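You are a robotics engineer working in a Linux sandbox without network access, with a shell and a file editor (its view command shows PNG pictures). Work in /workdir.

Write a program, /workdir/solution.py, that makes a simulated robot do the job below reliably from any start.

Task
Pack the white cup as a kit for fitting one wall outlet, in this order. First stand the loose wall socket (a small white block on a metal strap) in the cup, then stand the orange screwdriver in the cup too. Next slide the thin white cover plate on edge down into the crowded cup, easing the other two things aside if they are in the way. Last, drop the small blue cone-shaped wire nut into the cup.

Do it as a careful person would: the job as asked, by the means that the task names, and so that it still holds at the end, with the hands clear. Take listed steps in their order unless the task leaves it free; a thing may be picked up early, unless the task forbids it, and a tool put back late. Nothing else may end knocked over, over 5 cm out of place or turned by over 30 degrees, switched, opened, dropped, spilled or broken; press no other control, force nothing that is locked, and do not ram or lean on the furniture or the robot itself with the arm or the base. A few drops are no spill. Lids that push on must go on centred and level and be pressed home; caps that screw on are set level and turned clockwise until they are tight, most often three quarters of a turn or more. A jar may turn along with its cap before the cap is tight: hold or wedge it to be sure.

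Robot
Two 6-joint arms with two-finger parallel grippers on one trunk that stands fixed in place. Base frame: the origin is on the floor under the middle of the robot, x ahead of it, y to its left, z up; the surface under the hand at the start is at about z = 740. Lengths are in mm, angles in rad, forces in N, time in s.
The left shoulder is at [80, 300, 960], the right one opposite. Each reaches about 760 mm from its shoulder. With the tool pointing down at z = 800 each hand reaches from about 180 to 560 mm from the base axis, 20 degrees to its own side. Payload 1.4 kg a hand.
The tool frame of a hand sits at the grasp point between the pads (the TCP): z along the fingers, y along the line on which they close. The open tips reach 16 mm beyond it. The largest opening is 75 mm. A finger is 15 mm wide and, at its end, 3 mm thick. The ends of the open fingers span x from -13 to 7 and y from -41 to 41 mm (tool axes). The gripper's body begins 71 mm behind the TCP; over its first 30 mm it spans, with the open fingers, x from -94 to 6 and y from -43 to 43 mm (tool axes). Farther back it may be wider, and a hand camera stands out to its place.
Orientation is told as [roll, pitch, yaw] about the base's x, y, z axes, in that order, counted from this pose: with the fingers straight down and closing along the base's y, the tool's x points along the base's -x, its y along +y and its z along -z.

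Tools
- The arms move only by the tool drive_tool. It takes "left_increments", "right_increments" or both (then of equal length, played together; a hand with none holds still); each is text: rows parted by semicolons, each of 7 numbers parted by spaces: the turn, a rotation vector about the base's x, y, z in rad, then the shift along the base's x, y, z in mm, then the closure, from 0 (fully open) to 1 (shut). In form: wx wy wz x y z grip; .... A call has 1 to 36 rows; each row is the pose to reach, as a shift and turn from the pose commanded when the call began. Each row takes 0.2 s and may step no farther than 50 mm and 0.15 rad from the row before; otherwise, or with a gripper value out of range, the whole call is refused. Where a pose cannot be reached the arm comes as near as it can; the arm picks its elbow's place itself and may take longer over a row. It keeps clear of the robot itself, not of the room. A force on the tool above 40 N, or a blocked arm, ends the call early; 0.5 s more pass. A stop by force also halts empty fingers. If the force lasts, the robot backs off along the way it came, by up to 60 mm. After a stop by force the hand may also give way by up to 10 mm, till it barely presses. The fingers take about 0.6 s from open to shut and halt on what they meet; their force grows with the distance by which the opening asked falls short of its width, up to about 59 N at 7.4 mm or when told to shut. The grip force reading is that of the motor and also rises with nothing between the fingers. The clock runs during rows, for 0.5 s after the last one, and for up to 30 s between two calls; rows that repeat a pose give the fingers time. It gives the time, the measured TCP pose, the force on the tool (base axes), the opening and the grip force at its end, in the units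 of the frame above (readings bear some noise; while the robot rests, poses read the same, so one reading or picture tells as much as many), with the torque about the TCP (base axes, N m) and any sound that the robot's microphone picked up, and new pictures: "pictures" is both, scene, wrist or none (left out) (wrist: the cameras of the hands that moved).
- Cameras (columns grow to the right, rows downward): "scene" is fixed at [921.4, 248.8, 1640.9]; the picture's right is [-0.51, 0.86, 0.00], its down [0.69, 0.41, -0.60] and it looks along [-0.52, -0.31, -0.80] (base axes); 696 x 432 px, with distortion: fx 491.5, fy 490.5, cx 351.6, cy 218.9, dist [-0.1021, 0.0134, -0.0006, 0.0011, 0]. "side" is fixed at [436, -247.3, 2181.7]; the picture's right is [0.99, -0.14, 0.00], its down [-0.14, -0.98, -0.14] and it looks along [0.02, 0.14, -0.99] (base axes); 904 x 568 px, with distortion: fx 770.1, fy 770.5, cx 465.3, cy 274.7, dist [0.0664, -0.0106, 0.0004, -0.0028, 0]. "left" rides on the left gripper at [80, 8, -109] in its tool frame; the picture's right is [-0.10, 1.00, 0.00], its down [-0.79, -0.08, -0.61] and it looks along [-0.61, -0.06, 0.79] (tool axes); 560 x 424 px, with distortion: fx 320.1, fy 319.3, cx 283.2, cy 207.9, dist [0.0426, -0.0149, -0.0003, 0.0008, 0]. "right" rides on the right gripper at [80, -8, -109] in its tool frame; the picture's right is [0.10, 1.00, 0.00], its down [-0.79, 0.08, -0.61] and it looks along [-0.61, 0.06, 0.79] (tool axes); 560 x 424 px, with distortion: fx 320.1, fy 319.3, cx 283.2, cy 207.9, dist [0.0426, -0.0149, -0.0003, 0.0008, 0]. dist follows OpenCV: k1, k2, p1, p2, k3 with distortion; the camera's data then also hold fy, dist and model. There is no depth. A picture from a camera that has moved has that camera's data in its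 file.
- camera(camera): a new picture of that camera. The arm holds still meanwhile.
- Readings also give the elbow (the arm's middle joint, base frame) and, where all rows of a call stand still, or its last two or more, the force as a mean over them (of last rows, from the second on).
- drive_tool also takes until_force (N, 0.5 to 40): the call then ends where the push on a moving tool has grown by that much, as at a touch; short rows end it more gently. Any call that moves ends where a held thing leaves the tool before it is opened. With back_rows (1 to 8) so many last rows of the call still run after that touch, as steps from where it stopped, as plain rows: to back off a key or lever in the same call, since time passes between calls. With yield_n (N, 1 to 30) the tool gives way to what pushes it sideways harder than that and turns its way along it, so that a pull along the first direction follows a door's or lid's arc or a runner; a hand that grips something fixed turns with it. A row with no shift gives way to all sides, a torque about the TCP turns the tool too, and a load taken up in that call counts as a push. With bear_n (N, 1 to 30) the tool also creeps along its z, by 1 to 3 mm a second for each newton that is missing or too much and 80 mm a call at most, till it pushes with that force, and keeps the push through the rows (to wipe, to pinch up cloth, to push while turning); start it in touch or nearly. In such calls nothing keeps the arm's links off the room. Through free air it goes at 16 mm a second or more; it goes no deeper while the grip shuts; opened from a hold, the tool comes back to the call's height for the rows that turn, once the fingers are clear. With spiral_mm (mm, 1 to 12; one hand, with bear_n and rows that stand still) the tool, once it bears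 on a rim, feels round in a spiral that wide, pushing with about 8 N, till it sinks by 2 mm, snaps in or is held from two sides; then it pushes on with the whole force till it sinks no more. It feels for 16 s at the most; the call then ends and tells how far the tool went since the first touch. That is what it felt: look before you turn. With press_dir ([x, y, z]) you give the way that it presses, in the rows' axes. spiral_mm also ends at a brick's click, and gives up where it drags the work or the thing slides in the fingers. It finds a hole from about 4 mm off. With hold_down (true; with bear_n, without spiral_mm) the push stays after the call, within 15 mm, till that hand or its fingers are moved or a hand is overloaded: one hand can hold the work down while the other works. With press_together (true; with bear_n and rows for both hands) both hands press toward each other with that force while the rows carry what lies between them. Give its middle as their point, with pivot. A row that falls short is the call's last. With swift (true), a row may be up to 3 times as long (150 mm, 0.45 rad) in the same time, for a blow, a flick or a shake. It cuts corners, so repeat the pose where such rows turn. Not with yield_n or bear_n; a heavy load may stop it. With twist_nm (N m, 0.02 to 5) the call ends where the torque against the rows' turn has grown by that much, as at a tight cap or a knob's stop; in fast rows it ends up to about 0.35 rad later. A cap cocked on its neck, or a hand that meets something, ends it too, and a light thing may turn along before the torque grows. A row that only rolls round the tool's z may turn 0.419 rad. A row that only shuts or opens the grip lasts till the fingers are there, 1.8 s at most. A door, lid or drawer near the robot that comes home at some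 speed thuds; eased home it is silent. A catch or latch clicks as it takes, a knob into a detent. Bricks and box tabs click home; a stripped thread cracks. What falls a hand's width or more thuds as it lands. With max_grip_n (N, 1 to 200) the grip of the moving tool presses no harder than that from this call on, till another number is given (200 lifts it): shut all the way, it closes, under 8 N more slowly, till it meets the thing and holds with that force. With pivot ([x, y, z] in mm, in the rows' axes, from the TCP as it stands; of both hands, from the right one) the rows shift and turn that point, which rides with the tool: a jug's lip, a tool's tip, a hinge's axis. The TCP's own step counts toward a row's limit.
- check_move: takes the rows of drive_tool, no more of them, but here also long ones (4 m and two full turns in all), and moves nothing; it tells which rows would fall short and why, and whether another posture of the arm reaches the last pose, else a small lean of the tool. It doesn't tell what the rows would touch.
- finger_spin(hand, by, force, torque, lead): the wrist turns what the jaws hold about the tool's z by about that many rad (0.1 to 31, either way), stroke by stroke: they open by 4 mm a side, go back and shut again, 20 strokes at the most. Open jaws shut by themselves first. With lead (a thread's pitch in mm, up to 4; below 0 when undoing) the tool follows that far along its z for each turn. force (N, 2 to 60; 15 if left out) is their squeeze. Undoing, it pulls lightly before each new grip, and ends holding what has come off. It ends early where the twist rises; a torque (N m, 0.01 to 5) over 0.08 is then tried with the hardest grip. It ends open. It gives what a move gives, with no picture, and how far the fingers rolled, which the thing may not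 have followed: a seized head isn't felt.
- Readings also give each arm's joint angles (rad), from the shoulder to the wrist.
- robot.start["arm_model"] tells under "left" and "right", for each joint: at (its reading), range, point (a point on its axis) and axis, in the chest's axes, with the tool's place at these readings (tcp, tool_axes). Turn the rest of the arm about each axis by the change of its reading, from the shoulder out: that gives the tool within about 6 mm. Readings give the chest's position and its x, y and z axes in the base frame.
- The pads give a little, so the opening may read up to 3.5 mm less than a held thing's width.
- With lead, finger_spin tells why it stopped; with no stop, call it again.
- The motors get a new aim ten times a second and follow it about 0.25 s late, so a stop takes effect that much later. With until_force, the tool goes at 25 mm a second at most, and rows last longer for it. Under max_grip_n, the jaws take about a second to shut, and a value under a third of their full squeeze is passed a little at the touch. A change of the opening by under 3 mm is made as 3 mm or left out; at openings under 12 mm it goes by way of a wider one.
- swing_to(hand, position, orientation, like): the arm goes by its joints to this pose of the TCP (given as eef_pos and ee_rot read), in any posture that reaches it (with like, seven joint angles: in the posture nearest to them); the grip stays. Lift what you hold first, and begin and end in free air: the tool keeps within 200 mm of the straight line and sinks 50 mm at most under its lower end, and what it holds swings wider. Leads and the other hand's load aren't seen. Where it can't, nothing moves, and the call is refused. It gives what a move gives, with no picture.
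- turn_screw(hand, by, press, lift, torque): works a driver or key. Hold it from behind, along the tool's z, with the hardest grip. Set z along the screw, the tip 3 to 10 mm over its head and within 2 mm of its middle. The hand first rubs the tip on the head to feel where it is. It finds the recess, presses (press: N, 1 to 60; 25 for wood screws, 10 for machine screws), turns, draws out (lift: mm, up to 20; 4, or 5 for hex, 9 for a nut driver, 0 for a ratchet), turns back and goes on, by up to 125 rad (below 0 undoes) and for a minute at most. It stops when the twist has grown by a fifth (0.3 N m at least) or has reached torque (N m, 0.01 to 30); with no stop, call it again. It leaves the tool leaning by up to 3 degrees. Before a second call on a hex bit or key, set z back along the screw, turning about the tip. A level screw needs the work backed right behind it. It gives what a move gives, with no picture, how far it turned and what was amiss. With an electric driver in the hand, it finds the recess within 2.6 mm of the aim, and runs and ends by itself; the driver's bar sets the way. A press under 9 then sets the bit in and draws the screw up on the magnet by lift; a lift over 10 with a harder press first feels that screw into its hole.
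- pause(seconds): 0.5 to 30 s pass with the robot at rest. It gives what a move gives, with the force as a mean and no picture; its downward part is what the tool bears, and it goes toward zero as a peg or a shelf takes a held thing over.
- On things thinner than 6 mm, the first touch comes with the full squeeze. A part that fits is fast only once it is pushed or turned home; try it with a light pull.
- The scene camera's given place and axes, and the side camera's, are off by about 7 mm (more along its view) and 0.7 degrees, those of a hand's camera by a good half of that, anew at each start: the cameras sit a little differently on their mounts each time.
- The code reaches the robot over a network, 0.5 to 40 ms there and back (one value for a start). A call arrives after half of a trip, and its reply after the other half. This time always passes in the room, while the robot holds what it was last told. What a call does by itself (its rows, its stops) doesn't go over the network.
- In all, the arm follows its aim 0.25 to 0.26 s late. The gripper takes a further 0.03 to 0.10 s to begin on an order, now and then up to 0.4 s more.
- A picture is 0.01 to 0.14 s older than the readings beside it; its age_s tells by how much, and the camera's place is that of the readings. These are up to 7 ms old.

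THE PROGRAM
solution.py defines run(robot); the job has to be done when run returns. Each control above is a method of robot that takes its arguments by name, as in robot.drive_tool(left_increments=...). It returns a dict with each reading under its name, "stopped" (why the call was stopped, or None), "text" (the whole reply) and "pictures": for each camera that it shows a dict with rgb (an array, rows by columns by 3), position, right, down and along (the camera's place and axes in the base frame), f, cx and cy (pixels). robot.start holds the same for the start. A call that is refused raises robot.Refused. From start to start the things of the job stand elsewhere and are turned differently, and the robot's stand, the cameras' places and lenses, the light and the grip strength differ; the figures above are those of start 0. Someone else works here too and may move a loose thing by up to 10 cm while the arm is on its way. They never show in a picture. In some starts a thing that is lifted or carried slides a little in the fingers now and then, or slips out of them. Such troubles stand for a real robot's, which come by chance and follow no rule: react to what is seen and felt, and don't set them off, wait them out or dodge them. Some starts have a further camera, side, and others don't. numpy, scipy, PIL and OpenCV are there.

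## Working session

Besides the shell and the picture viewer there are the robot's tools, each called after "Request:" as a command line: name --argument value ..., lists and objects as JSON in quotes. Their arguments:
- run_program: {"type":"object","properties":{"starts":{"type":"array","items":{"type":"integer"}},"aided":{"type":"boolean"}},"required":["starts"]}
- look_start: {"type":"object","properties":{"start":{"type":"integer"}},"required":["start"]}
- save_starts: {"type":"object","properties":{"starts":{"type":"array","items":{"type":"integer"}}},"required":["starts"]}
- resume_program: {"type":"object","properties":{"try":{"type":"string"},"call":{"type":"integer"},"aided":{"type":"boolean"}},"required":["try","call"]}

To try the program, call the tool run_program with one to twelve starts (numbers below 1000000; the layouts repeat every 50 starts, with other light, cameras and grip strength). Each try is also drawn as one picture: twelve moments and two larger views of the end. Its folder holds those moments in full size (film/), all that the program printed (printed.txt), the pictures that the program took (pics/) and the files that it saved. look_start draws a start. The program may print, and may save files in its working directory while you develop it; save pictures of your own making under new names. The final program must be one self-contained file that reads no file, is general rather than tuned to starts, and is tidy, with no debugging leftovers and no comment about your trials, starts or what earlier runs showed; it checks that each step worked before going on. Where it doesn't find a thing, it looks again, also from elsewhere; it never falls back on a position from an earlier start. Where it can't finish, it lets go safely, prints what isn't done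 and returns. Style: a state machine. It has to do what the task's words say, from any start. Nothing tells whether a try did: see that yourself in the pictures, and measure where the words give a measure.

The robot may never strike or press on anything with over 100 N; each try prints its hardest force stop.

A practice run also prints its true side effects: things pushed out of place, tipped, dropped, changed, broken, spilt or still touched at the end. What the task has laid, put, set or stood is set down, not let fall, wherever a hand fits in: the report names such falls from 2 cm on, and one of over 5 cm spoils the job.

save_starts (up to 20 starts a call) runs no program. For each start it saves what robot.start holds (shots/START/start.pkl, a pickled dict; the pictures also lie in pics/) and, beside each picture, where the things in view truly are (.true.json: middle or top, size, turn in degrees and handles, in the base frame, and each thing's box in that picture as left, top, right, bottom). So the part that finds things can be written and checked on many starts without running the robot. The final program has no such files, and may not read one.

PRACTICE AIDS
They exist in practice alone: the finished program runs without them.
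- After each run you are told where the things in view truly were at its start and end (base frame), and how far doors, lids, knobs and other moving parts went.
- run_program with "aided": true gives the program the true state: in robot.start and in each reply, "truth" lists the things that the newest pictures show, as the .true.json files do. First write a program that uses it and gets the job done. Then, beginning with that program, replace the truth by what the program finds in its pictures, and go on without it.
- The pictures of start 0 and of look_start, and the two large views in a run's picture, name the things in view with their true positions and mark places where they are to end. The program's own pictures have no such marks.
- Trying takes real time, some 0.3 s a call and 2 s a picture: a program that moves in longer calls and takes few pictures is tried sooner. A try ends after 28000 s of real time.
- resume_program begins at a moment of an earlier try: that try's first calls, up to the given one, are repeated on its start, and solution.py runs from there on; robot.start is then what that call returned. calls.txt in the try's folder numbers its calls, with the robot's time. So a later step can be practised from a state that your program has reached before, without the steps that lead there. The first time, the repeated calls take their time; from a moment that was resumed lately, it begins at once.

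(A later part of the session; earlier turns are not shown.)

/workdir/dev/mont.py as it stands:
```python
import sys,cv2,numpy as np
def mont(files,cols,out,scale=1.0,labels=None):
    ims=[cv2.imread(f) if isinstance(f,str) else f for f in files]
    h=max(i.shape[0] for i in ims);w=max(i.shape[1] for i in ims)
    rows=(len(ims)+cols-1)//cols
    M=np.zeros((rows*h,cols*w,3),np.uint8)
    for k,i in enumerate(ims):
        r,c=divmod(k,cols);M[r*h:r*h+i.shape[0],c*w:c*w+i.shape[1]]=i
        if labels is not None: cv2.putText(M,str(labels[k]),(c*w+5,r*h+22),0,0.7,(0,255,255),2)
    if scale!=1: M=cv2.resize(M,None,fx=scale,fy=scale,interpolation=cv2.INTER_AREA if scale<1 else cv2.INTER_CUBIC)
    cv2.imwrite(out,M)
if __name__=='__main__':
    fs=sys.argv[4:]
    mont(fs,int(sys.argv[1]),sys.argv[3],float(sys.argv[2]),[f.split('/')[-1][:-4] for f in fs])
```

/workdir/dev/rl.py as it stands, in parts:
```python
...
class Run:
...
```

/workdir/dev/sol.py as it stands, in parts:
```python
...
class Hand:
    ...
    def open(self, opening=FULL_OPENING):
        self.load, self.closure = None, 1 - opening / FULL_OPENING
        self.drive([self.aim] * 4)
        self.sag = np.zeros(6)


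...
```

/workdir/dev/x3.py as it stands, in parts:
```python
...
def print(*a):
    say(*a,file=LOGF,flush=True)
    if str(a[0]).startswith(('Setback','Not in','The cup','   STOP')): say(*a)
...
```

```bash
cd /workdir; cat dev/x3.py dev/x_common.py dev/mk.py dev/rl.py dev/seq.py dev/show.py; cat dev/ed.py
```

```text
STATES='begin find_cup locate choose approach grasp shift hand_over carry align stand_socket stand_screwdriver slide_plate ease_aside drop_nut inspect recover finish survey'.split()
LOGF=open('trace.txt','w');say=print
def print(*a):
    say(*a,file=LOGF,flush=True)
    if str(a[0]).startswith(('Setback','Not in','The cup','   STOP')): say(*a)
class TJob(Job):
    def run(s):
        spy=s.robot
        for k in [k for k in dir(Job) if k in STATES]:
            def w(f=getattr(s,k),k=k):
                print('%3d %5.0fs %s %s'%(len(spy.log)-1+spy.base,spy.last.get('clock',0),k,s.todo[0] if s.todo else ''));spy.snap(s,k);return f()
            setattr(s,k,w)
        o=s.bench.observe
        def obs(name,seen,side,read):
            pre=seen.pose.p-s.bench.pose(name).p;ok=o(name,seen,side,read)
            print('      #%d see %s %.2f/%.2f'%(len(spy.log)-1,name,seen.score,seen.share),'' if ok else 'REJECTED','pre',pre,'err',(s.bench.pose(name).p-spy.T[name].p)[:2] if name in spy.T else '');return ok
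        s.bench.observe=obs
        if hasattr(s,'first'): s.begin=getattr(s,s.__dict__.pop('first'))
        Job.run(s)
    def sight(s,hand,name,radius,*a):
        ok=Job.sight(s,hand,name,radius,*a)
        if not ok:
            view=a[0](hand.view()) if a else hand.view()
            e=s.bench.pose(name);print('      #%d MISS'%(len(s.robot.log)-1),name,radius,['%.2f'%x.score for x in find(view,name,np.array([e.p[:2]-radius,e.p[:2]+radius]),e)[:2]])
        return ok
    def incup(s,*names):
        spy=s.robot
        if not spy.raw: return ''
        c=spy.raw['cup'];C=Pose([*spy.T['cup'].p[:2],FLOOR],about_z(s.facing));out='cup err %s %s'%((s.cup_frame().inverse()@C.p*-1)[:2],'z%d'%c['top'][2] if c.get('top',[0,0,744])[2]>744 else '')
        for n in names:
            t=spy.raw[n];c=C.inverse()@np.array(t.get('centre',t.get('top')));out+=' | %s %s t%s'%(n[:3],c.round().astype(int),t.get('tilt'))
            if n=='screwdriver' and t.get('handles'): d=C.inverse()@np.array(t['handles'][0]);out+=' h%s b%.0f'%(d.round().astype(int),math.degrees(bearing(d-c)))
        return out
    def inhand(s,h,name,P):
        t=s.robot.raw.get(name);o='est c %s slant %.1f'%(P.p,math.degrees(math.atan2(P.R[0,0],P.R[2,0])))
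        if t:
            c=h.pose.inverse()@np.array(t.get('centre',t.get('top')));o+=' TRUE c %s'%c
            if name=='screwdriver' and t.get('handles'): d=c-h.pose.inverse()@np.array(t['handles'][0]);o+=' slant %.1f'%math.degrees(math.atan2(d[0],d[2]))
            else: o+=' tilt %s est %.0f'%(t.get('tilt'),math.degrees(math.acos((h.pose@P).R[2,2])))
        return o
    def trace(s,tag,*a):
        spy=s.robot;n='      #%d '%(len(spy.log)-1)+tag
        if tag=='load':
            t=a[0].load.pose.twist_to(a[1].pose);print(n,'%.2f/%.2f still %.2f'%(a[1].score,a[1].share,a[2].score),t[:3],np.degrees(t[3:]),s.inhand(a[0],a[0].load.name,a[1].pose))
        elif tag=='meet':
            t=a[2].twist_to(a[1].pose);print(n,'%.2f/%.2f'%(a[1].score,a[1].share),t[:3],np.degrees(t[3:]),s.inhand(a[0],'screwdriver',a[1].pose))
        elif tag=='watch':
            t=(a[2]@a[0].load.pose).twist_to(a[1].pose);C=a[1].pose
            print(n,'%.2f/%.2f'%(a[1].score,a[1].share),t[:3],np.degrees(t[3:]),'mid',C.p,'lean %.1f'%math.degrees(-C.R[0,0]),s.incup(a[0].load.name))
        elif tag=='choose': print(n,'%.2f'%a[0],s.pick and (s.pick.side,s.pick.grasp.p.round(),round(math.degrees(math.acos(s.pick.grasp.R[0,2])))),s.spot and s.spot.p)
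        elif tag in('at grasp','shifted'): print(n,'off',a[1].R.T@(a[0].pose.p-a[1].p),'z %.1f'%(a[0].pose.p-a[1].p)[2],spy.last[a[0].side+'_ft_force'])
        elif tag=='gripped': print(n,a[0].opening,spy.last[a[0].side+'_finger_force'])
        elif tag=='inspect': print(n,a[1] and '%.2f/%.2f mid %s lean %s'%(a[1].score,a[1].share,a[1].pose.p.round(),np.degrees(-a[1].pose.R[:2,0]).round()),s.incup(*[m for m in ORDER if m not in s.todo[1:]][::-1]))
        elif tag=='note': print(n,*a)
        else:
            h=a[0];L=h.load;C=s.cup_frame().inverse()@h.pose@L.pose
            print(n,'foot',(C@FOOT[L.name]).round().astype(int),'mid',C.p.round().astype(int),s.incup(*[m for m in ORDER if m not in s.todo[1:]][::-1]))
def run(robot):
    spy=Spy(robot)
    try: (restore(TJob,spy) if SNAP else TJob(spy)).run()
    except Exception:
        import traceback;print(traceback.format_exc());raise
    finally: spy.save()


# ===== practice only =====
import pickle, os
np.set_printoptions(precision=1, suppress=True, linewidth=200)
TN={'wash cup':'cup','brush cup':'cup','unfitted wall receptacle':'socket','cross screwdriver':'screwdriver','outlet cover plate':'plate','wire nut':'nut'}
import io
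class PK(pickle.Pickler):
    def persistent_id(s,o): return o.__name__ if isinstance(o,type) and globals().get(o.__name__) is o else None
class UP_(pickle.Unpickler):
    def persistent_load(s,n): return globals()[n]
def dumps(o): f=io.BytesIO();PK(f).dump(o);return f.getvalue()
def loads(b): return UP_(io.BytesIO(b)).load()
class Spy:
    def __init__(s,robot):
        s.rb=robot;s.start=robot.start;s.Refused=robot.Refused;s.log=[('start',{},robot.start)];s.T={};s.raw={};s.note(robot.start);s.last=robot.start
    def note(s,r):
        for t in r.get('truth') or []:
            if t['name'] not in TN: continue
            c=t.get('centre',t.get('top'));n=TN[t['name']]
            if n=='nut' and 753.5<c[2]<757 and c[0]>590 and c[1]>240 and t.get('tilt',0)<2: continue
            s.raw[n]=t;s.T[n]=Pose([c[0],c[1],RIM if n=='cup' else c[2]],about_z((t['yaw']+(90 if n in('plate','socket') else 0))*DEG))
    def __getattr__(s,k):
        def f(**kw):
            r=getattr(s.rb,k)(**kw);s.log.append((k,kw,r));s.note(r)
            if 'clock' in r: s.last=r
            if r.get('stopped'): print('   STOP',len(s.log)-1,r['stopped'])
            return r
        return f
    def tell(s,tag,*names):
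        s.camera(camera='side' if 'side' in s.start['pictures'] else 'scene')
        if not s.raw: return
        for n in names:
            t=s.raw[n];c=np.array(t.get('centre',t.get('top')))
            print('   T',tag,n,c if n=='cup' else c-np.r_[s.T['cup'].p[:2],0],'yaw',t['yaw'],'tilt',t.get('tilt'),t.get('foot_top_z'))
    snaps={}
    def snap(s,job,k):
        H={n:{a:b for a,b in h.__dict__.items() if a not in('robot','picture')} for n,h in job.hands.items()}
        J={a:b for a,b in job.__dict__.items() if a not in('robot','hands','left','right') and not callable(b)}
        o=job.bench.__dict__.pop('observe',None)
        s.snaps[len(s.log)-1+s.base,k]=dumps((k,J,H,s.T,s.raw,{n:{a:(b.shape if a=='rgb' else b) for a,b in h.picture.items()} for n,h in job.hands.items()},list(s.start['pictures'])))
        if o: job.bench.observe=o
    base=0
    def save(s): pickle.dump(s.log,open('log.pkl','wb'));pickle.dump(s.snaps,open('snaps.pkl','wb'))

SNAP=None
def restore(cls,spy):
    import base64
    spy.base,data=SNAP;k,J,H,spy.T,spy.raw,P,cams=loads(base64.b64decode(data))
    job=cls.__new__(cls);job.__dict__.update(J);job.robot=spy;job.hands={};spy.start=dict(spy.start,pictures=dict.fromkeys(cams))
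    for n,d in H.items():
        h=job.hands[n]=Hand.__new__(Hand);h.__dict__.update(d);h.robot=spy;h.picture=dict(P[n],rgb=np.zeros(P[n]['rgb'],np.uint8))
    job.left,job.right=job.hands['left'],job.hands['right'];job.first=k
    return job
"""mk.py [RUN CALL STATE] [extra files]: practice build, optionally resuming from a snapshot"""
import sys,pickle,base64;sys.path.insert(0,'/workdir/dev')
import build
a=sys.argv[1:];snap=''
if a and not a[0].endswith('.py'):
    S=pickle.load(open('/workdir/runs/%s/snaps.pkl'%a[0],'rb'));k=(int(a[1]),a[2]);a=a[3:]
    snap='\nSNAP=(%d,%r)\n'%(k[0],base64.b64encode(S[k]).decode())
build.build(''.join(open(f).read() for f in ['/workdir/dev/x_common.py','/workdir/dev/x3.py']+a)+snap)
build.build('','/workdir/dev/sol.py')
"""helpers to read practice logs"""
import sys,pickle;sys.path.insert(0,'/workdir/dev')
exec(open('/workdir/dev/sol.py').read());exec(open('/workdir/dev/x_common.py').read())
from mont import mont
def overlay(pic,v,rows,pad=25,size=420,dots=True,box=None):
    px,n=v.edges(rows);a=v.agreement(rows,px,n,v.field(0));sh=v.shows(rows[:,:3])
    h,w=pic['rgb'].shape[:2]
    lo=np.clip(px.min(0)-pad,0,[w-20,h-20]).astype(int);hi=np.clip(px.max(0)+pad,lo+20,[w,h]).astype(int)
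    if box: lo,hi=np.array(box[:2]),np.array(box[2:])
    im=(255*(pic['rgb'][lo[1]:hi[1],lo[0]:hi[0],::-1]/255)**.7).astype(np.uint8);k=size/max(im.shape[:2])
    im=cv2.resize(im,None,fx=k,fy=k,interpolation=cv2.INTER_CUBIC)
    for p,s,q in zip((px-lo+.5)*k-.5,a,sh):
        if dots: cv2.circle(im,(int(round(p[0])),int(round(p[1]))),1,(255,0,0) if not q else (0,220,0) if s>.4 else (0,200,255) if s>-.2 else (0,0,255),-1)
    return im
def rdp(r,s):
    a,p,y=r[s+'_ee_rot'];return Pose(r[s+'_eef_pos'],about_z(y)@about_y(p)@about_x(a)@FINGERS_DOWN)
class Run:
    def __init__(s,name):
        s.name=name;s.L=pickle.load(open('/workdir/runs/%s/log.pkl'%name,'rb'));s.S=pickle.load(open('/workdir/runs/%s/snaps.pkl'%name,'rb'));s.T=open('/workdir/runs/%s/trace.txt'%name).read().split('\n')
    def state(s,i):
        k=[k for k in s.S if k[0]<=i][-1];return loads(s.S[k])
    def hand(s,side,i):
        _,J,H,*_=s.state(i);h=Hand.__new__(Hand);h.__dict__.update(H[side]);h.bench=J['bench'];h.J=J
        for k,kw,r in s.L[:i+1]:
            if k=='drive_tool': h.take_readings(r)
            if k=='camera' and kw['camera']==side: h.picture=r['pictures'][side];h.read=camera_pose(h.picture)@h.given_mount.inverse()
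        return h
    def truth(s,i,name):
        for k,kw,r in s.L[i::-1]:
            for t in r.get('truth') or []:
                c=t.get('centre',t.get('top'))
                if TN.get(t['name'])==name and not(name=='nut' and 753.5<c[2]<757 and c[0]>590 and c[1]>240): return t
    def calls(s,tag):
        return [int(l.split()[0][1:]) for l in s.T if l.strip().startswith('#') and l.split()[1]==tag]
    def name_at(s,i): return s.state(i)[1]['todo'][0]
"""seq.py RUN a b names: truth per call, in the cup's frame (or base with -b)"""
exec(open('/workdir/dev/rl.py').read())
run,a,b=sys.argv[1],int(sys.argv[2]),int(sys.argv[3]);names=[n for n in sys.argv[4:] if n!='-b'];base='-b' in sys.argv
R=Run(run);off=min(k[0] for k in R.S);f=R.state(a+off)[1]['facing']
for i in range(a,b+1):
    k,kw,r=R.L[i];T={}
    for t in r.get('truth') or []:
        c=t.get('centre',t.get('top'))
        if not(TN.get(t['name'])=='nut' and 753.5<c[2]<757 and c[0]>590 and c[1]>240): T[TN.get(t['name'])]=t
    c=R.truth(i,'cup');cp=c.get('top',c.get('centre'));C=Pose() if base else Pose([*cp[:2],FLOOR],about_z(f)).inverse();o='%d %.1fs %s cup %s'%(i,r['clock'] if 'clock' in r else 0,k[:3]+('L' if 'left_increments' in kw else ''),np.array(cp).astype(int))
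    if k=='drive_tool':
        s='left' if 'left_increments' in kw else 'right';o+=' op %.0f tcp %s f %s'%(r[s+'_opening'],(C@r[s+'_eef_pos']).round().astype(int),np.round(r[s+'_ft_force']).astype(int))
        if 'heard' in r['text']: o+=' '+re.search('heard[^\n]*',r['text']).group()
    for n in names:
        if n in T: o+=' | %s %s y%d t%s'%(n[:3],(C@T[n]['centre']).round().astype(int),T[n]['yaw'],T[n].get('tilt'))+(' h%s'%(C@T[n]['handles'][0]).round().astype(int) if T[n].get('handles') and n=='screwdriver' else '')
    print(o)
import sys,pickle;sys.path.insert(0,'/workdir/dev')
from mont import mont
import numpy as np,cv2
run=sys.argv[1];L=pickle.load(open(run+'/log.pkl','rb'))
if len(sys.argv)==2:
    for i,(k,kw,r) in enumerate(L):
        if k=='drive_tool':
            h='left' if 'left_increments' in kw else 'right';t=kw[h+'_increments'].split(';')
            print(i,h[0],len(t),np.round(np.array(t[-1].split(),float)[3:],1),r[h+'_eef_pos'],r[h+'_ft_force'],r[h+'_opening'],r['stopped'] or '')
        else: print(i,k,kw)
else:
    idx=list(map(int,sys.argv[2].split(',')));sc=float(sys.argv[3]) if len(sys.argv)>3 else .7
    ims=[np.ascontiguousarray((255*(list(L[i][2]['pictures'].values())[0]['rgb'][:,:,::-1]/255)**.8).astype(np.uint8)) for i in idx]
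    mont(ims,min(len(idx),int(sys.argv[4]) if len(sys.argv)>4 else 3),'/workdir/dev/m1.png',sc,idx)
def sub(f,a,b,n=1):
    s=open('/workdir/dev/src/'+f).read();assert s.count(a)>=1,(f,a);assert n==0 or s.count(a)==n,(f,a,s.count(a));open('/workdir/dev/src/'+f,'w').write(s.replace(a,b))
def between(f,a,b,new):
    s=open('/workdir/dev/src/'+f).read();i=s.index(a);j=s.index(b,i) if b else len(s);open('/workdir/dev/src/'+f,'w').write(s[:i]+new+s[j:])
G,S,V,B,H,P,J='01_geometry.py 02_shapes.py 03_vision.py 04_bench.py 05_hand.py 06_plan.py 07_job.py'.split()
```

```bash
cd /workdir; ls runs/023_start22 | head; cat runs/023_start22/trace.txt | cut -c1-260 | head -70
```

```text
calls.txt
film
film.png
log.pkl
pics
printed.txt
snaps.pkl
solution.py
trace.txt
  0     0s begin socket
  0     0s survey socket
  4     7s find_cup socket
      #6 see cup 0.70/0.90  pre [-5.9 14.7 -8.5] err [-0.5 -5.4]
      #8 see cup 0.63/0.99  pre [ 0.5 23.  21.2] err [ 0.7 -2. ]
  8    21s locate socket
      #11 see socket 0.86/1.00  pre [-13.3  -1.3  -4.1] err [-1.5  2.7]
 11    28s choose socket
      #11 choose 1.20 ('left', array([-51.,   0.,  13.]), 70) None
 11    28s approach socket
      #13 see socket 0.89/0.88  pre [ 0.2 -0.9 -4.8] err [-1.7  2.4]
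 13    31s grasp socket
      #15 see socket 0.87/0.87  pre [ 0.1 -0.1 -2.1] err [-1.9  2.6]
      #17 at grasp off [ 1.5 -0.   0.5] z -0.0 [-2.6, 0.2, 2.1]
      #18 gripped 17.1 26.8
 19    40s carry socket
 23    48s align socket
      #25 see cup 0.60/0.94  pre [-0.5 -1.2  2. ] err [ 2.8 -2.1]
      #25 watch 0.69/0.88 [ 0.5 -0.8 -2.6] [0.1 1.7 3.7] mid [ 10.   -0.4 183.2] lean 1.7 cup err [ 3.4 -0.8]  | soc [  8  -3 185] t89
      #30 hover foot [  4   0 129] mid [ 11   0 181] cup err [ 3.4 -0.8]  | soc [  8  -2 182] t91
 30    57s stand_socket socket
      #33 h16 foot [ 2  2 15] mid [16  2 66] cup err [ 3.4 -0.8]  | soc [14  1 68] t83
      #34 h-3 foot [ 6  3 -2] mid [19  3 49] cup err [ 3.4 -0.8]  | soc [18  2 51] t83
      #34 down foot [ 6  3 -2] mid [19  3 49] cup err [ 3.4 -0.8]  | soc [18  2 51] t83
 37    68s inspect socket
      #38 see cup 0.63/1.00  pre [ 0.1 -0.2  0.6] err [ 3.1 -1.9]
      #41 see cup 0.69/0.91  pre [-2.8  0.7  2.4] err [ 2.5 -1.8]
      #41 see cup 0.69/0.91  pre [-1.8  0.7  1.4] err [ 2.3 -1.7]
      #41 inspect 0.70/0.30 mid [24. -2. 52.] lean [2. 1.] cup err [ 2.8 -0.6]  | soc [19  1 51] t81
 41    76s locate screwdriver
      #44 see screwdriver 0.64/1.00  pre [-19.1 -11.    3. ] err [-4.5 -5.4]
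      #44 MISS nut 40 []
 44    82s choose screwdriver
      #44 choose 1.29 ('right', array([-7.,  0.,  4.]), 90) None
 44    82s approach screwdriver
      #46 MISS screwdriver 140 ['0.36', '0.31']
Setback: the screwdriver is not where it was
 46    86s recover screwdriver
 46    86s locate screwdriver
      #48 MISS screwdriver 140 ['0.45', '0.29']
      #50 see screwdriver 0.65/1.00  pre [-16.1 -87.1 -16.2] err [  0.8 -11.4]
 50    92s choose screwdriver
      #50 choose 1.29 ('right', array([-7.,  0.,  4.]), 90) None
 50    92s approach screwdriver
      #52 see screwdriver 0.77/0.86  pre [ 1.   5.5 -8.8] err [ 0.7 -6.8]
 52    96s grasp screwdriver
      #54 see screwdriver 0.75/0.88  pre [ 2.7  2.4 -8.1] err [ 1.5 -4.6]
      #56 at grasp off [ 0.3  0.2 -0.5] z 0.5 [1.1, -0.1, 3.5]
      #57 gripped 26.6 44.2
 58   104s hand_over screwdriver
      #63 meet 0.52/0.86 [-10.9  -3.9  18. ] [  0.2 -12.5  -0.7] est c [24.  -5.9 99.7] slant 63.3 TRUE c [37.1 -6.4 86. ] slant 67.1
      #65 meet 0.54/0.78 [  3.3   1.9 -17.1] [ 0.2  7.1 -0.1] est c [56.9  2.5 28.9] slant 82.6 TRUE c [63.5  1.7 29.9] slant 78.2
      #67 gripped 30.6 44.4
 70   135s carry screwdriver
 73   141s align screwdriver
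      #75 see cup 0.70/0.96  pre [-1.6 -0.8  1.2] err [ 2.8 -1.4]
      #75 watch 0.67/0.63 [-0.5  0.3 -3.9] [ 0.1  0.4 -0. ] mid [-18.7  -0.5 229.4] lean 0.8 cup err [ 3.2 -0.1]  | scr [-16  -3 226] t87 h[-19  -3 282] b-175
      #80 hover foot [-17   1 129] mid [-18   1 231] cup err [ 3.2 -0.1]  | scr [-15  -2 227] t86 h[-20  -2 283] b177 | soc [19  1 51] t81
 80   150s stand_screwdriver screwdriver
      #82 h13 foot [-28   5  14] mid [-18   5 115] cup err [ 3.2 -0.1]  | scr [-17   2 111] t92 h[-15   2 168] b-3 | soc [19  1 51] t81
      #83 swept foot [ 1  0 14] mid [  1   1 116] cup err [ 3.2 -0.1]  | scr [  2   1 112] t86 h[ -3   1 169] b177 | soc [19  1 51] t81
      #88 h14 foot [-5 19 14] mid [  6 -15 110] cup err [ 3.2 -0.1]  | scr [  7 -13 105] t95 h[  8 -32 158] b-85 | soc [19  1 51] t81
      #89 h-1 foot [-5 19 14] mid [  6 -15 110] cup err [ 3.2 -0.1]  | scr [  7 -13 105] t95 h[  8 -32 158] b-85 | soc [19  1 51] t81
Setback: the screwdriver did not reach the floor of the cup
 89   163s recover screwdriver
 90   169s find_cup screwdriver
      #93 MISS cup 140 ['0.13', '0.05']
      #95 MISS cup 140 ['0.12', '0.12']
 95   179s survey screwdriver
      #100 MISS cup 140 ['0.10', '0.05']
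```

```bash
cd /workdir; cat > dev/t_a.py <<'E'
exec(open('/workdir/dev/rl.py').read())
R=Run(sys.argv[1])
for i in range(int(sys.argv[2]),int(sys.argv[3])+1):
    k,kw,r=R.L[i]
    if k=='drive_tool':
        h='left' if 'left_increments' in kw else 'right';t=kw[h+'_increments'].split(';')
        print(i,h[0],len(t),np.round(np.array(t[-1].split(),float)[3:],1),np.round(np.degrees(np.array(t[-1].split(),float)[:3]),1),r[h+'_eef_pos'],r[h+'_ft_force'],np.round(r[h+'_joint angles'],2).tolist(),r['stopped'] or '',re.findall('as far as[^\n]*',r['text']))
E
python3 dev/t_a.py 023_start22 81 91; python3 dev/t_a.py 023_start4 70 100 | head -0; cat runs/023_start4/trace.txt | cut -c1-250 | sed -n 30,130p
```

```text
81 l 7 [  7.    0.3 -94.1   1. ] [ 2.8  6.2 -0.3] [535.5, 108.3, 946.4] [-1.5, -1.6, 0.1] [0.38, 0.28, 0.0, 2.1, -0.43, 1.56, -0.02]  []
82 l 11 [ -2.1   1.7 -37.3   1. ] [ 0.4  0.9 -0. ] [535.3, 109.8, 909.6] [0.2, -1.2, 1.7] [0.38, 0.37, 0.0, 2.14, -0.53, 1.56, -0.02]  []
83 l 6 [ 10.2 -11.3   0.9   1. ] [-2.5 -5.5  0.1] [545.7, 101.3, 910.8] [-1.8, 0.8, 1.2] [0.39, 0.42, 0.0, 2.16, -0.72, 1.57, -0.02]  []
84 l 11 [ -4.1 -43.3 -10.2   1. ] [24.5 -2.4 -0.9] [540.5, 64.2, 901.0] [-1.7, 2.5, -0.1] [0.56, 0.49, 0.0, 2.04, -0.56, 1.83, -0.29]  ['as far as the arm can: row 11 (row 11: the arm would meet the other arm; short by 7.0 mm and 0.052 rad)']
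85 l 1 [ -0.9  -8.4 -10.1   1. ] [ 5.6  0.7 -0.6] [540.5, 64.1, 901.0] [-3.1, 3.0, -0.4] [0.56, 0.49, 0.0, 2.04, -0.56, 1.83, -0.29]  ['as far as the arm can: row 1 (row 1: the arm would meet the other arm; short by 13.0 mm and 0.105 rad)']
86 l 1 [ -3.9  -6.2 -16.7   1. ] [ 6.5  2.1 -0.7] [540.5, 64.1, 901.0] [-2.9, 3.7, 0.3] [0.56, 0.49, 0.0, 2.04, -0.56, 1.83, -0.29]  ['as far as the arm can: row 1 (row 1: the arm would meet the other arm; short by 18.0 mm and 0.122 rad)']
87 l 1 [ -3.9  -6.2 -16.7   1. ] [ 6.5  2.1 -0.7] [540.5, 64.0, 901.0] [-2.8, 2.4, -0.2] [0.56, 0.49, 0.0, 2.04, -0.56, 1.83, -0.29]  ['as far as the arm can: row 1 (row 1: the arm would meet the other arm; short by 18.0 mm and 0.122 rad)']
88 l 1 [ -3.9  -6.1 -16.7   1. ] [ 6.5  2.1 -0.7] [540.5, 64.0, 901.0] [-2.0, 2.8, 0.0] [0.56, 0.49, 0.0, 2.03, -0.56, 1.83, -0.29]  ['as far as the arm can: row 1 (row 1: the arm would meet the other arm; short by 19.0 mm and 0.122 rad)']
89 l 11 [ -6.5  -7.6 -38.3   1. ] [10.2  1.9 -1. ] [540.5, 63.9, 901.0] [-2.6, 2.3, 0.1] [0.56, 0.49, 0.0, 2.03, -0.56, 1.83, -0.29]  ['as far as the arm can: row 1 (row 1: the arm would meet the other arm; short by 15.0 mm and 0.07 rad)']
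90 l 29 [ -6.3  50.7 161.3   1. ] [-29.7   1.4   2.7] [535.6, 114.2, 1050.9] [0.7, -0.1, -4.8] [0.35, 0.1, 0.0, 1.98, -0.26, 1.53, 0.11]  []
91 r 23 [ -68.3 -382.1   30.9    0. ] [ -3.8  15.2 -51.2] [300.4, -368.2, 1014.3] [3.7, 0.6, 1.1] [-0.26, -0.38, 0.0, 2.03, 0.98, 1.58, -0.05]  []
      #42 see cup 0.65/0.95  pre [-0.7 -0.5  1. ] err [ 3.2 -1.5]
      #42 watch 0.51/0.88 [-0.1 -0.2  0.7] [ 0.9 -3.3  2.7] mid [ 10.1  -0.2 187.5] lean -3.3 cup err [ 3.5 -0.4]  | soc [  9   0 187] t94
      #43 hover foot [  4   0 128] mid [ 11   0 180] cup err [ 3.5 -0.4]  | soc [  9   0 179] t91
 43    85s stand_socket socket
      #45 h16 foot [ 7  3 16] mid [18  3 67] cup err [ 3.5 -0.4]  | soc [15  2 66] t86
      #46 h-3 foot [14  2  2] mid [24  1 53] cup err [ 3.5 -0.4]  | soc [21  2 52] t87
      #46 down foot [14  2  2] mid [24  1 53] cup err [ 3.5 -0.4]  | soc [21  2 52] t87
 49    95s inspect socket
      #50 see cup 0.63/1.00  pre [ 0.1 -0.2  0.5] err [ 3.8 -1.4]
      #53 see cup 0.63/0.93  pre [-1.7 -0.3  0.8] err [ 3.8 -2. ]
      #53 see cup 0.63/0.93  pre [-1.1  0.2  0.7] err [ 3.8 -2.1]
      #53 inspect 0.68/0.50 mid [23.  3. 52.] lean [ 4. -1.] cup err [ 4.2 -0.8]  | soc [21  2 52] t87
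 53   103s locate screwdriver
      #56 see screwdriver 0.83/0.96  pre [  5.  -11.   -9.5] err [-3.  -7.5]
 56   109s choose screwdriver
      #56 choose 1.28 ('right', array([-7.,  0.,  4.]), 90) None
 56   109s approach screwdriver
      #58 see screwdriver 0.88/0.73  pre [-3.4  3.6 -2. ] err [-2.2 -3.7]
 58   113s grasp screwdriver
      #60 see screwdriver 0.88/0.73  pre [-1.8  0.9 -3.6] err [-2.1 -2.7]
      #63 at grasp off [-1.6 -0.7  0. ] z -0.0 [1.9, -0.4, 0.5]
      #64 gripped 26.4 41.9
 65   121s hand_over screwdriver
      #69 meet 0.65/0.83 [-2.2  2.5  5.1] [-0.   1.3  0.8] est c [27.5  2.3 86.9] slant 77.2 TRUE c [33.7 -0.5 83.6] slant 74.5
      #71 meet 0.58/0.78 [ 1.8  0.2 -3.9] [ 0.1  1.3 -0.3] est c [56.3  0.5 44.7] slant 77.7 TRUE c [59.9 -2.8 45.1] slant 73.7
      #74 gripped 31.7 41.4
 77   152s carry screwdriver
 80   160s align screwdriver
      #82 see cup 0.79/0.98  pre [-1.3 -0.1  0.6] err [1.5 0.4]
      #82 watch 0.71/0.63 [-3.2 -0.2 -0.9] [ 0.   0.3 -0. ] mid [-21.3   0.1 235.2] lean 0.5 cup err [1.3 0.9]  | scr [-19  -1 231] t87 h[-23  -1 288] b-175
      #86 hover foot [-19   0 128] mid [-19   0 230] cup err [1.3 0.9]  | scr [-17   0 224] t87 h[-21  -1 281] b-175 | soc [21  2 52] t87
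 86   170s stand_screwdriver screwdriver
      #91 h13 foot [-30  -1  13] mid [-20  -1 114] cup err [1.3 0.9]  | scr [-19  -1 109] t92 h[-16  -1 165] b-8 | soc [21  2 52] t87
      #92 swept foot [ 0 -1 12] mid [  1   0 114] cup err [1.3 0.9]  | scr [  2   0 108] t87 h[ -2  -1 165] b-175 | soc [21  2 52] t87
      #94 h14 foot [-7 21 14] mid [  5 -18 107] cup err [1.3 0.9]  | scr [  7 -17 101] t94 h[  9 -39 153] b-84 | soc [21  2 52] t87
      #95 h-1 foot [-4 29  6] mid [  9 -16  96] cup err [1.3 0.9]  | scr [ 10 -14  91] t93 h[ 13 -40 141] b-82 | soc [21  2 52] t87
      #96 down foot [-3 30  7] mid [  9 -15  97] cup err [1.3 0.9]  | scr [ 10 -14  91] t93 h[ 13 -39 142] b-83 | soc [21  2 52] t87
 99   188s inspect screwdriver
      #100 see cup 0.71/0.46  pre [ 1.1  1.1 -1.1] err [2.1 0.7]
      #103 see cup 0.59/0.70  pre [  8.3 -18.4   2. ] err [4.3 1.6]
      #103 see cup 0.59/0.70  pre [-1.   0.7  1.7] err [4.1 1.6]
      #103 inspect 0.63/0.65 mid [21. -7. 89.] lean [ 25. -12.] cup err [3.4 2.8]  | scr [17 -1 89] t92 h[ 41 -16 138] b-31 | soc [12  8 48] t73
103   200s locate plate
      #105 MISS plate 140 ['0.31', '0.26']
      #107 see plate 0.62/0.90  pre [-32.6 -39.4   5.1] err [-0.7 -1.6]
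107   208s choose plate
      #107 choose 0.98 ('right', array([-0.,  0., 13.]), 90) [285.7  10.  743. ]
107   208s approach plate
      #110 see plate 0.63/1.00  pre [ 0.2  4.7 -4. ] err [-1.2 -0.5]
110   221s grasp plate
      #116 see plate 0.56/0.96  pre [ 0.6  0.7 -3.4] err [-0.7 -0.7]
      #123 at grasp off [ -6.4   0.2 -14.7] z 14.6 [-1.7, -3.0, 7.8]
      #125 at grasp off [ -6.3   0.2 -14.6] z 14.5 [-1.4, -3.3, 7.7]
      #126 gripped 0.0 5.2
Setback: the fingers did not close on the plate as they should
128   242s recover plate
129   247s locate plate
      #132 see plate 0.90/0.92  pre [33.4 -2.7  3.1] err [-0.8  0.2]
132   259s choose plate
      #132 choose 0.98 ('right', array([-0.,  0., 13.]), 90) [285.1  10.  743. ]
132   259s approach plate
      #135 see plate 0.80/0.93  pre [-1.2 -0.1  2.1] err [-1.7  0.3]
135   272s grasp plate
      #141 see plate 0.80/0.95  pre [-0.  -1.3  1.6] err [-1.9  0.1]
      #148 at grasp off [-3.3  3.  -6. ] z 6.0 [-3.4, -1.2, 3.4]
      #150 at grasp off [-17.3  -7.2  -7.8] z 7.8 [-2.5, -3.7, 3.5]
      #151 gripped 0.0 39.8
Setback: the fingers did not close on the plate as they should
153   296s recover plate
153   296s locate plate
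      #156 MISS plate 140 ['0.33', '0.32']
      #158 MISS plate 140 ['0.34', '0.28']
158   312s survey plate
Setback: the plate was not found
173   342s recover plate
173   342s locate plate
173   342s survey plate
Setback: the plate was not found
189   362s recover plate
189   362s locate plate
189   362s survey plate
Setback: the plate was not found
205   382s finish plate
Not in the cup: plate, nutException ignored on flushing sys.stdout:
BrokenPipeError: [Errno 32] Broken pipe
```

```bash
cd /workdir; python3 dev/t_a.py 023_start4 108 153 | cut -c1-300; grep -c "meet" runs/023_start*/calls.txt; python3 - <<'E'
import pickle,re,glob,collections
for f in sorted(glob.glob('/workdir/runs/0[12]*/log.pkl')):
    try: L=pickle.load(open(f,'rb'))
    except Exception as e: print(f,e);continue
    c=collections.Counter()
    for k,kw,r in L:
        for m in re.findall(r'\(row \d+: ([^;)]*)',r.get('text','')): c[m]+=1
    print(f.split('/')[-2],dict(c))
E
```

```text
108 l 24 [ 51.  332.4  97.6   0. ] [-11.8 -34.9  64.7] [370.9, 350.1, 971.9] [2.9, 0.4, 1.5] [-0.18, -0.06, 0.0, 1.93, 0.85, 1.57, 0.12]  []
109 r 27 [ -52.3  342.6 -193.     0. ] [-17.4  23.6  98.5] [247.0, -26.0, 815.5] [-2.1, -2.8, 1.3] [1.03, 0.53, 0.0, 1.83, 0.77, 1.59, -0.4]  []
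111 r 5 [ -2.3  -0.9 -42.8   0. ] [-0.6 -0.2 -0.8] [250.1, -20.3, 786.2] [-1.8, -1.8, 7.4] [1.04, 0.6, 0.0, 1.86, 0.66, 1.6, -0.39]  []
112 r 1 [ 0.7  0.5 -5.3  0. ] [ 0.3  0.4 -0.3] [250.6, -20.0, 785.3] [-4.4, -4.6, 11.8] [1.04, 0.6, 0.0, 1.86, 0.65, 1.61, -0.38]  []
113 r 1 [ 1.   2.2 -1.2  0. ] [ 0.7 -0.   0.4] [253.1, -18.0, 784.5] [-2.6, -3.8, 11.1] [1.03, 0.6, 0.0, 1.86, 0.64, 1.6, -0.39]  []
114 r 1 [-1.6  0.7 -0.3  0. ] [-0.   0.   0.6] [252.0, -16.9, 784.3] [-3.9, -5.5, 11.4] [1.04, 0.6, 0.0, 1.86, 0.64, 1.61, -0.39]  []
115 r 1 [ 1.5 -1.9 -0.3  0. ] [-0.1  0.1 -0.1] [253.4, -17.8, 784.4] [-1.3, -1.6, 10.3] [1.04, 0.6, 0.0, 1.86, 0.64, 1.61, -0.39]  []
117 r 7 [-9.4  2.3 -4.3  0. ] [ -1.4 -10.7  -0.6] [245.7, -15.8, 769.6] [-0.8, -0.1, 5.3] [1.13, 0.6, 0.0, 1.96, 0.48, 1.78, -0.3]  []
118 r 3 [-1.4 -1.3 -9.   0. ] [-0.2  0.4  0. ] [247.9, -12.7, 768.1] [-1.5, -4.2, 9.5] [1.13, 0.6, 0.0, 1.96, 0.46, 1.79, -0.29]  []
119 r 1 [-3.  -4.2  0.6  0. ] [-1.1  0.5 -0.1] [247.9, -12.7, 768.1] [-1.3, -4.0, 8.8] [1.13, 0.6, 0.0, 1.96, 0.46, 1.79, -0.29]  ["as far as the arm can: row 1 (row 1: the arm would meet the robot's body; short by 6.0 mm and 0.017 rad)"]
120 r 1 [-17.  -16.7 -16.    0. ] [-4.   4.1  0.3] [247.9, -12.7, 768.1] [-0.2, -3.0, 8.7] [1.13, 0.6, 0.0, 1.96, 0.46, 1.79, -0.29]  ["as far as the arm can: row 1 (row 1: the arm would meet the robot's body; short by 28.0 mm and 0.105 rad)"]
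121 r 1 [-19.9 -20.9 -15.1   0. ] [-5.   4.6  0.1] [247.9, -12.7, 768.1] [-1.6, -3.0, 7.5] [1.13, 0.6, 0.0, 1.96, 0.46, 1.79, -0.29]  ["as far as the arm can: row 1 (row 1: the arm would meet the robot's body; short by 32.0 mm and 0.122 rad)"]
122 r 1 [-19.2 -17.8 -13.5   0. ] [-4.7  4.6  0. ] [247.9, -12.7, 768.1] [-0.8, -3.7, 8.4] [1.13, 0.6, 0.0, 1.96, 0.46, 1.79, -0.29]  ["as far as the arm can: row 1 (row 1: the arm would meet the robot's body; short by 29.0 mm and 0.122 rad)"]
123 r 4 [ -8.4 -19.3 -13.9   0. ] [-4.7  4.7  0. ] [247.9, -12.7, 768.1] [-1.7, -3.0, 7.8] [1.13, 0.6, 0.0, 1.96, 0.46, 1.79, -0.29]  ["as far as the arm can: row 1 (row 1: the arm would meet the robot's body; short by 19.0 mm and 0.087 rad)"]
124 r 16 [  0.9  -2.7 -12.2   0. ] [ 0.5  9.3 -0.4] [247.9, -12.8, 768.0] [-2.1, -3.2, 7.9] [1.13, 0.6, 0.0, 1.96, 0.46, 1.79, -0.29]  ["as far as the arm can: row 1 (row 1: the arm would meet the robot's body; short by 8.0 mm and 0.035 rad)"]
125 r 2 [-2.  10.6 20.8  0. ] [  1.5 -12.    0.3] [247.9, -12.8, 768.0] [-1.4, -3.3, 7.7] [1.13, 0.6, 0.0, 1.96, 0.46, 1.79, -0.29]  ["as far as the arm can: row 1 (row 1: the arm would meet the robot's body; short by 12.0 mm and 0.105 rad)"]
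126 r 6 [0. 0. 0. 1.] [0. 0. 0.] [243.3, -11.9, 762.7] [-1.2, -1.1, 6.6] [1.14, 0.62, 0.0, 1.96, 0.45, 1.77, -0.3]  []
127 r 4 [0. 0. 0. 0.] [0. 0. 0.] [240.3, -15.4, 757.1] [-0.1, -0.2, 2.8] [1.14, 0.63, 0.0, 1.96, 0.45, 1.76, -0.3]  []
128 r 4 [11.7  6.2 55.   0. ] [2.4 9.1 0. ] [246.3, -18.3, 800.1] [-0.8, -0.6, -2.0] [1.05, 0.57, 0.0, 1.83, 0.71, 1.6, -0.38]  []
129 r 20 [-3.3 -5.3  1.6  0. ] [0.3 1.8 0.6] [243.3, -23.0, 803.1] [-2.9, -3.4, -0.4] [1.04, 0.55, 0.0, 1.85, 0.72, 1.57, -0.4]  []
130 r 27 [  52.3 -342.7  187.     0. ] [ 16.9 -23.6 -98.9] [301.2, -362.4, 996.1] [2.3, -0.3, 3.0] [-0.26, -0.36, 0.0, 2.09, 0.94, 1.57, 0.05]  []
131 l 28 [ -67.8 -370.3 -148.5    0. ] [ 22.8  33.2 -96.2] [303.3, -19.2, 826.7] [-2.2, 4.5, 1.0] [0.98, 0.95, 0.0, 1.09, 1.27, 1.62, -0.43]  []
133 l 28 [ 67.6 369.6 148.3   0. ] [-22.8 -33.1  96.1] [370.9, 351.0, 971.6] [3.6, 0.5, 0.6] [-0.18, -0.06, 0.0, 1.93, 0.85, 1.57, 0.11]  []
134 r 25 [ -17.4  343.2 -194.4    0. ] [-16.6  24.3  94.4] [278.8, -21.1, 803.2] [-3.1, -4.4, 0.8] [0.95, 0.62, 0.0, 1.74, 0.76, 1.57, -0.4]  []
136 r 3 [ -3.   -3.6 -41.3   0. ] [-0.3  0.5  0.4] [283.0, -12.7, 771.6] [-3.3, -4.1, 6.4] [0.96, 0.68, 0.0, 1.77, 0.62, 1.57, -0.41]  []
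137 r 1 [ 3.9 -0.2 10.9  0. ] [ 0.1 -0.8 -0.8] [283.1, -18.0, 773.6] [-1.8, -1.3, 2.2] [0.95, 0.68, 0.0, 1.77, 0.65, 1.58, -0.41]  []
138 r 1 [-6.5 -5.2 -0.1  0. ] [-1.2  0.9 -0.1] [280.3, -20.0, 774.4] [2.8, 4.1, 1.8] [0.96, 0.68, 0.0, 1.77, 0.66, 1.58, -0.4]  []
139 r 1 [ 1.8 -1.2  0.3  0. ] [ 0. -0.  0.] [281.4, -21.4, 774.3] [1.0, 3.7, 2.7] [0.95, 0.68, 0.0, 1.77, 0.66, 1.58, -0.4]  []
140 r 1 [-1.4  1.5  0.4  0. ] [ 0.1 -0.   0.3] [280.8, -20.7, 774.2] [0.9, 0.8, 2.7] [0.96, 0.68, 0.0, 1.77, 0.66, 1.58, -0.4]  []
142 r 7 [-6.9  1.4 -1.9  0. ] [-0.6 -8.9 -0.2] [267.0, -27.7, 765.8] [2.7, 4.0, -2.0] [1.03, 0.65, 0.0, 1.88, 0.56, 1.71, -0.33]  []
143 r 2 [ 0.1  0.1 -9.   0. ] [-0.  0. -0.] [268.2, -26.6, 762.5] [1.3, 3.1, 0.1] [1.03, 0.65, 0.0, 1.9, 0.53, 1.71, -0.33]  []
144 r 1 [2.4 5.5 2.4 0. ] [ 0.7 -0.4  0.1] [270.9, -21.0, 764.2] [2.0, 2.8, -0.2] [1.03, 0.65, 0.0, 1.88, 0.52, 1.71, -0.33]  []
145 r 1 [-0.7 -0.9  0.3  0. ] [-0.3  0.2  0. ] [269.5, -22.3, 763.9] [-1.0, -3.6, 0.6] [1.03, 0.65, 0.0, 1.88, 0.53, 1.71, -0.33]  []
146 r 1 [0.3 0.4 0.4 0. ] [ 0.1 -0.1  0. ] [269.5, -22.5, 764.1] [-0.9, -1.7, 0.9] [1.03, 0.65, 0.0, 1.88, 0.53, 1.71, -0.33]  []
147 r 1 [0.3 0.6 0.3 0. ] [ 0.1 -0.1  0. ] [270.1, -21.7, 764.4] [-1.6, -3.2, 2.0] [1.03, 0.65, 0.0, 1.88, 0.53, 1.71, -0.33]  []
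148 r 5 [ 8.8 -6.2 -7.7  0. ] [-1.2  0.7  0. ] [278.3, -21.1, 762.6] [-3.4, -1.2, 3.4] [1.02, 0.66, 0.0, 1.86, 0.52, 1.71, -0.35]  []
149 r 12 [  0.7  -2.4 -12.9   0. ] [ 1.3  9.4 -0.1] [290.9, -10.8, 763.2] [-3.4, 0.3, 9.2] [0.95, 0.71, 0.0, 1.76, 0.59, 1.58, -0.42]  []
150 r 1 [ 6.9 18.2 14.1  0. ] [ 3.3 -2.2  0.6] [290.9, -9.0, 764.6] [-2.5, -3.7, 3.5] [0.95, 0.71, 0.0, 1.76, 0.59, 1.58, -0.42]  []
151 r 6 [0. 0. 0. 1.] [0. 0. 0.] [288.0, -9.1, 763.2] [-0.8, -0.3, 3.0] [0.95, 0.71, 0.0, 1.75, 0.61, 1.56, -0.41]  []
152 r 4 [0. 0. 0. 0.] [0. 0. 0.] [291.9, -9.2, 764.4] [0.8, -1.3, 3.0] [0.95, 0.71, 0.0, 1.75, 0.6, 1.58, -0.42]  []
153 r 4 [-6.5 -8.2 53.2  0. ] [-0.8  0.8 -0.1] [280.2, -24.1, 803.7] [1.1, 2.1, -2.1] [0.95, 0.61, 0.0, 1.75, 0.76, 1.57, -0.42]  []
runs/023_start22/calls.txt:0
runs/023_start4/calls.txt:0
runs/023_start5/calls.txt:0
010_start22 {}
011_start22 {}
012_start22 {'joint 4 at its end (1 is at the shoulder': 1}
013_start22 {'joint 4 at its end (1 is at the shoulder': 1}
014_start0 {}
014_start22 {}
014_start4 {}
014_start5 {}
015_start0 {}
015_start22 {}
015_start4 {}
015_start5 {}
016_start22 {'the arm would meet the other arm': 11, 'joint 4 at its end (1 is at the shoulder': 19, "the arm can't take that pose from this posture": 21, 'the arm is stretched': 75}
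016_start4 {'the arm would meet the other arm': 1}
016_start5 {}
017_start22 {}
018_start22 {}
019_start22 {}
020_start22 {}
021_start22 {}
022_start22 {}
023_start22 {'the arm would meet the other arm': 6, 'joint 4 at its end (1 is at the shoulder': 30, "the arm can't take that pose from this posture": 4}
023_start4 {'the arm would meet the other arm': 1, "the arm would meet the robot's body": 7, "the arm can't take that pose from this posture": 15}
023_start5 {}
```

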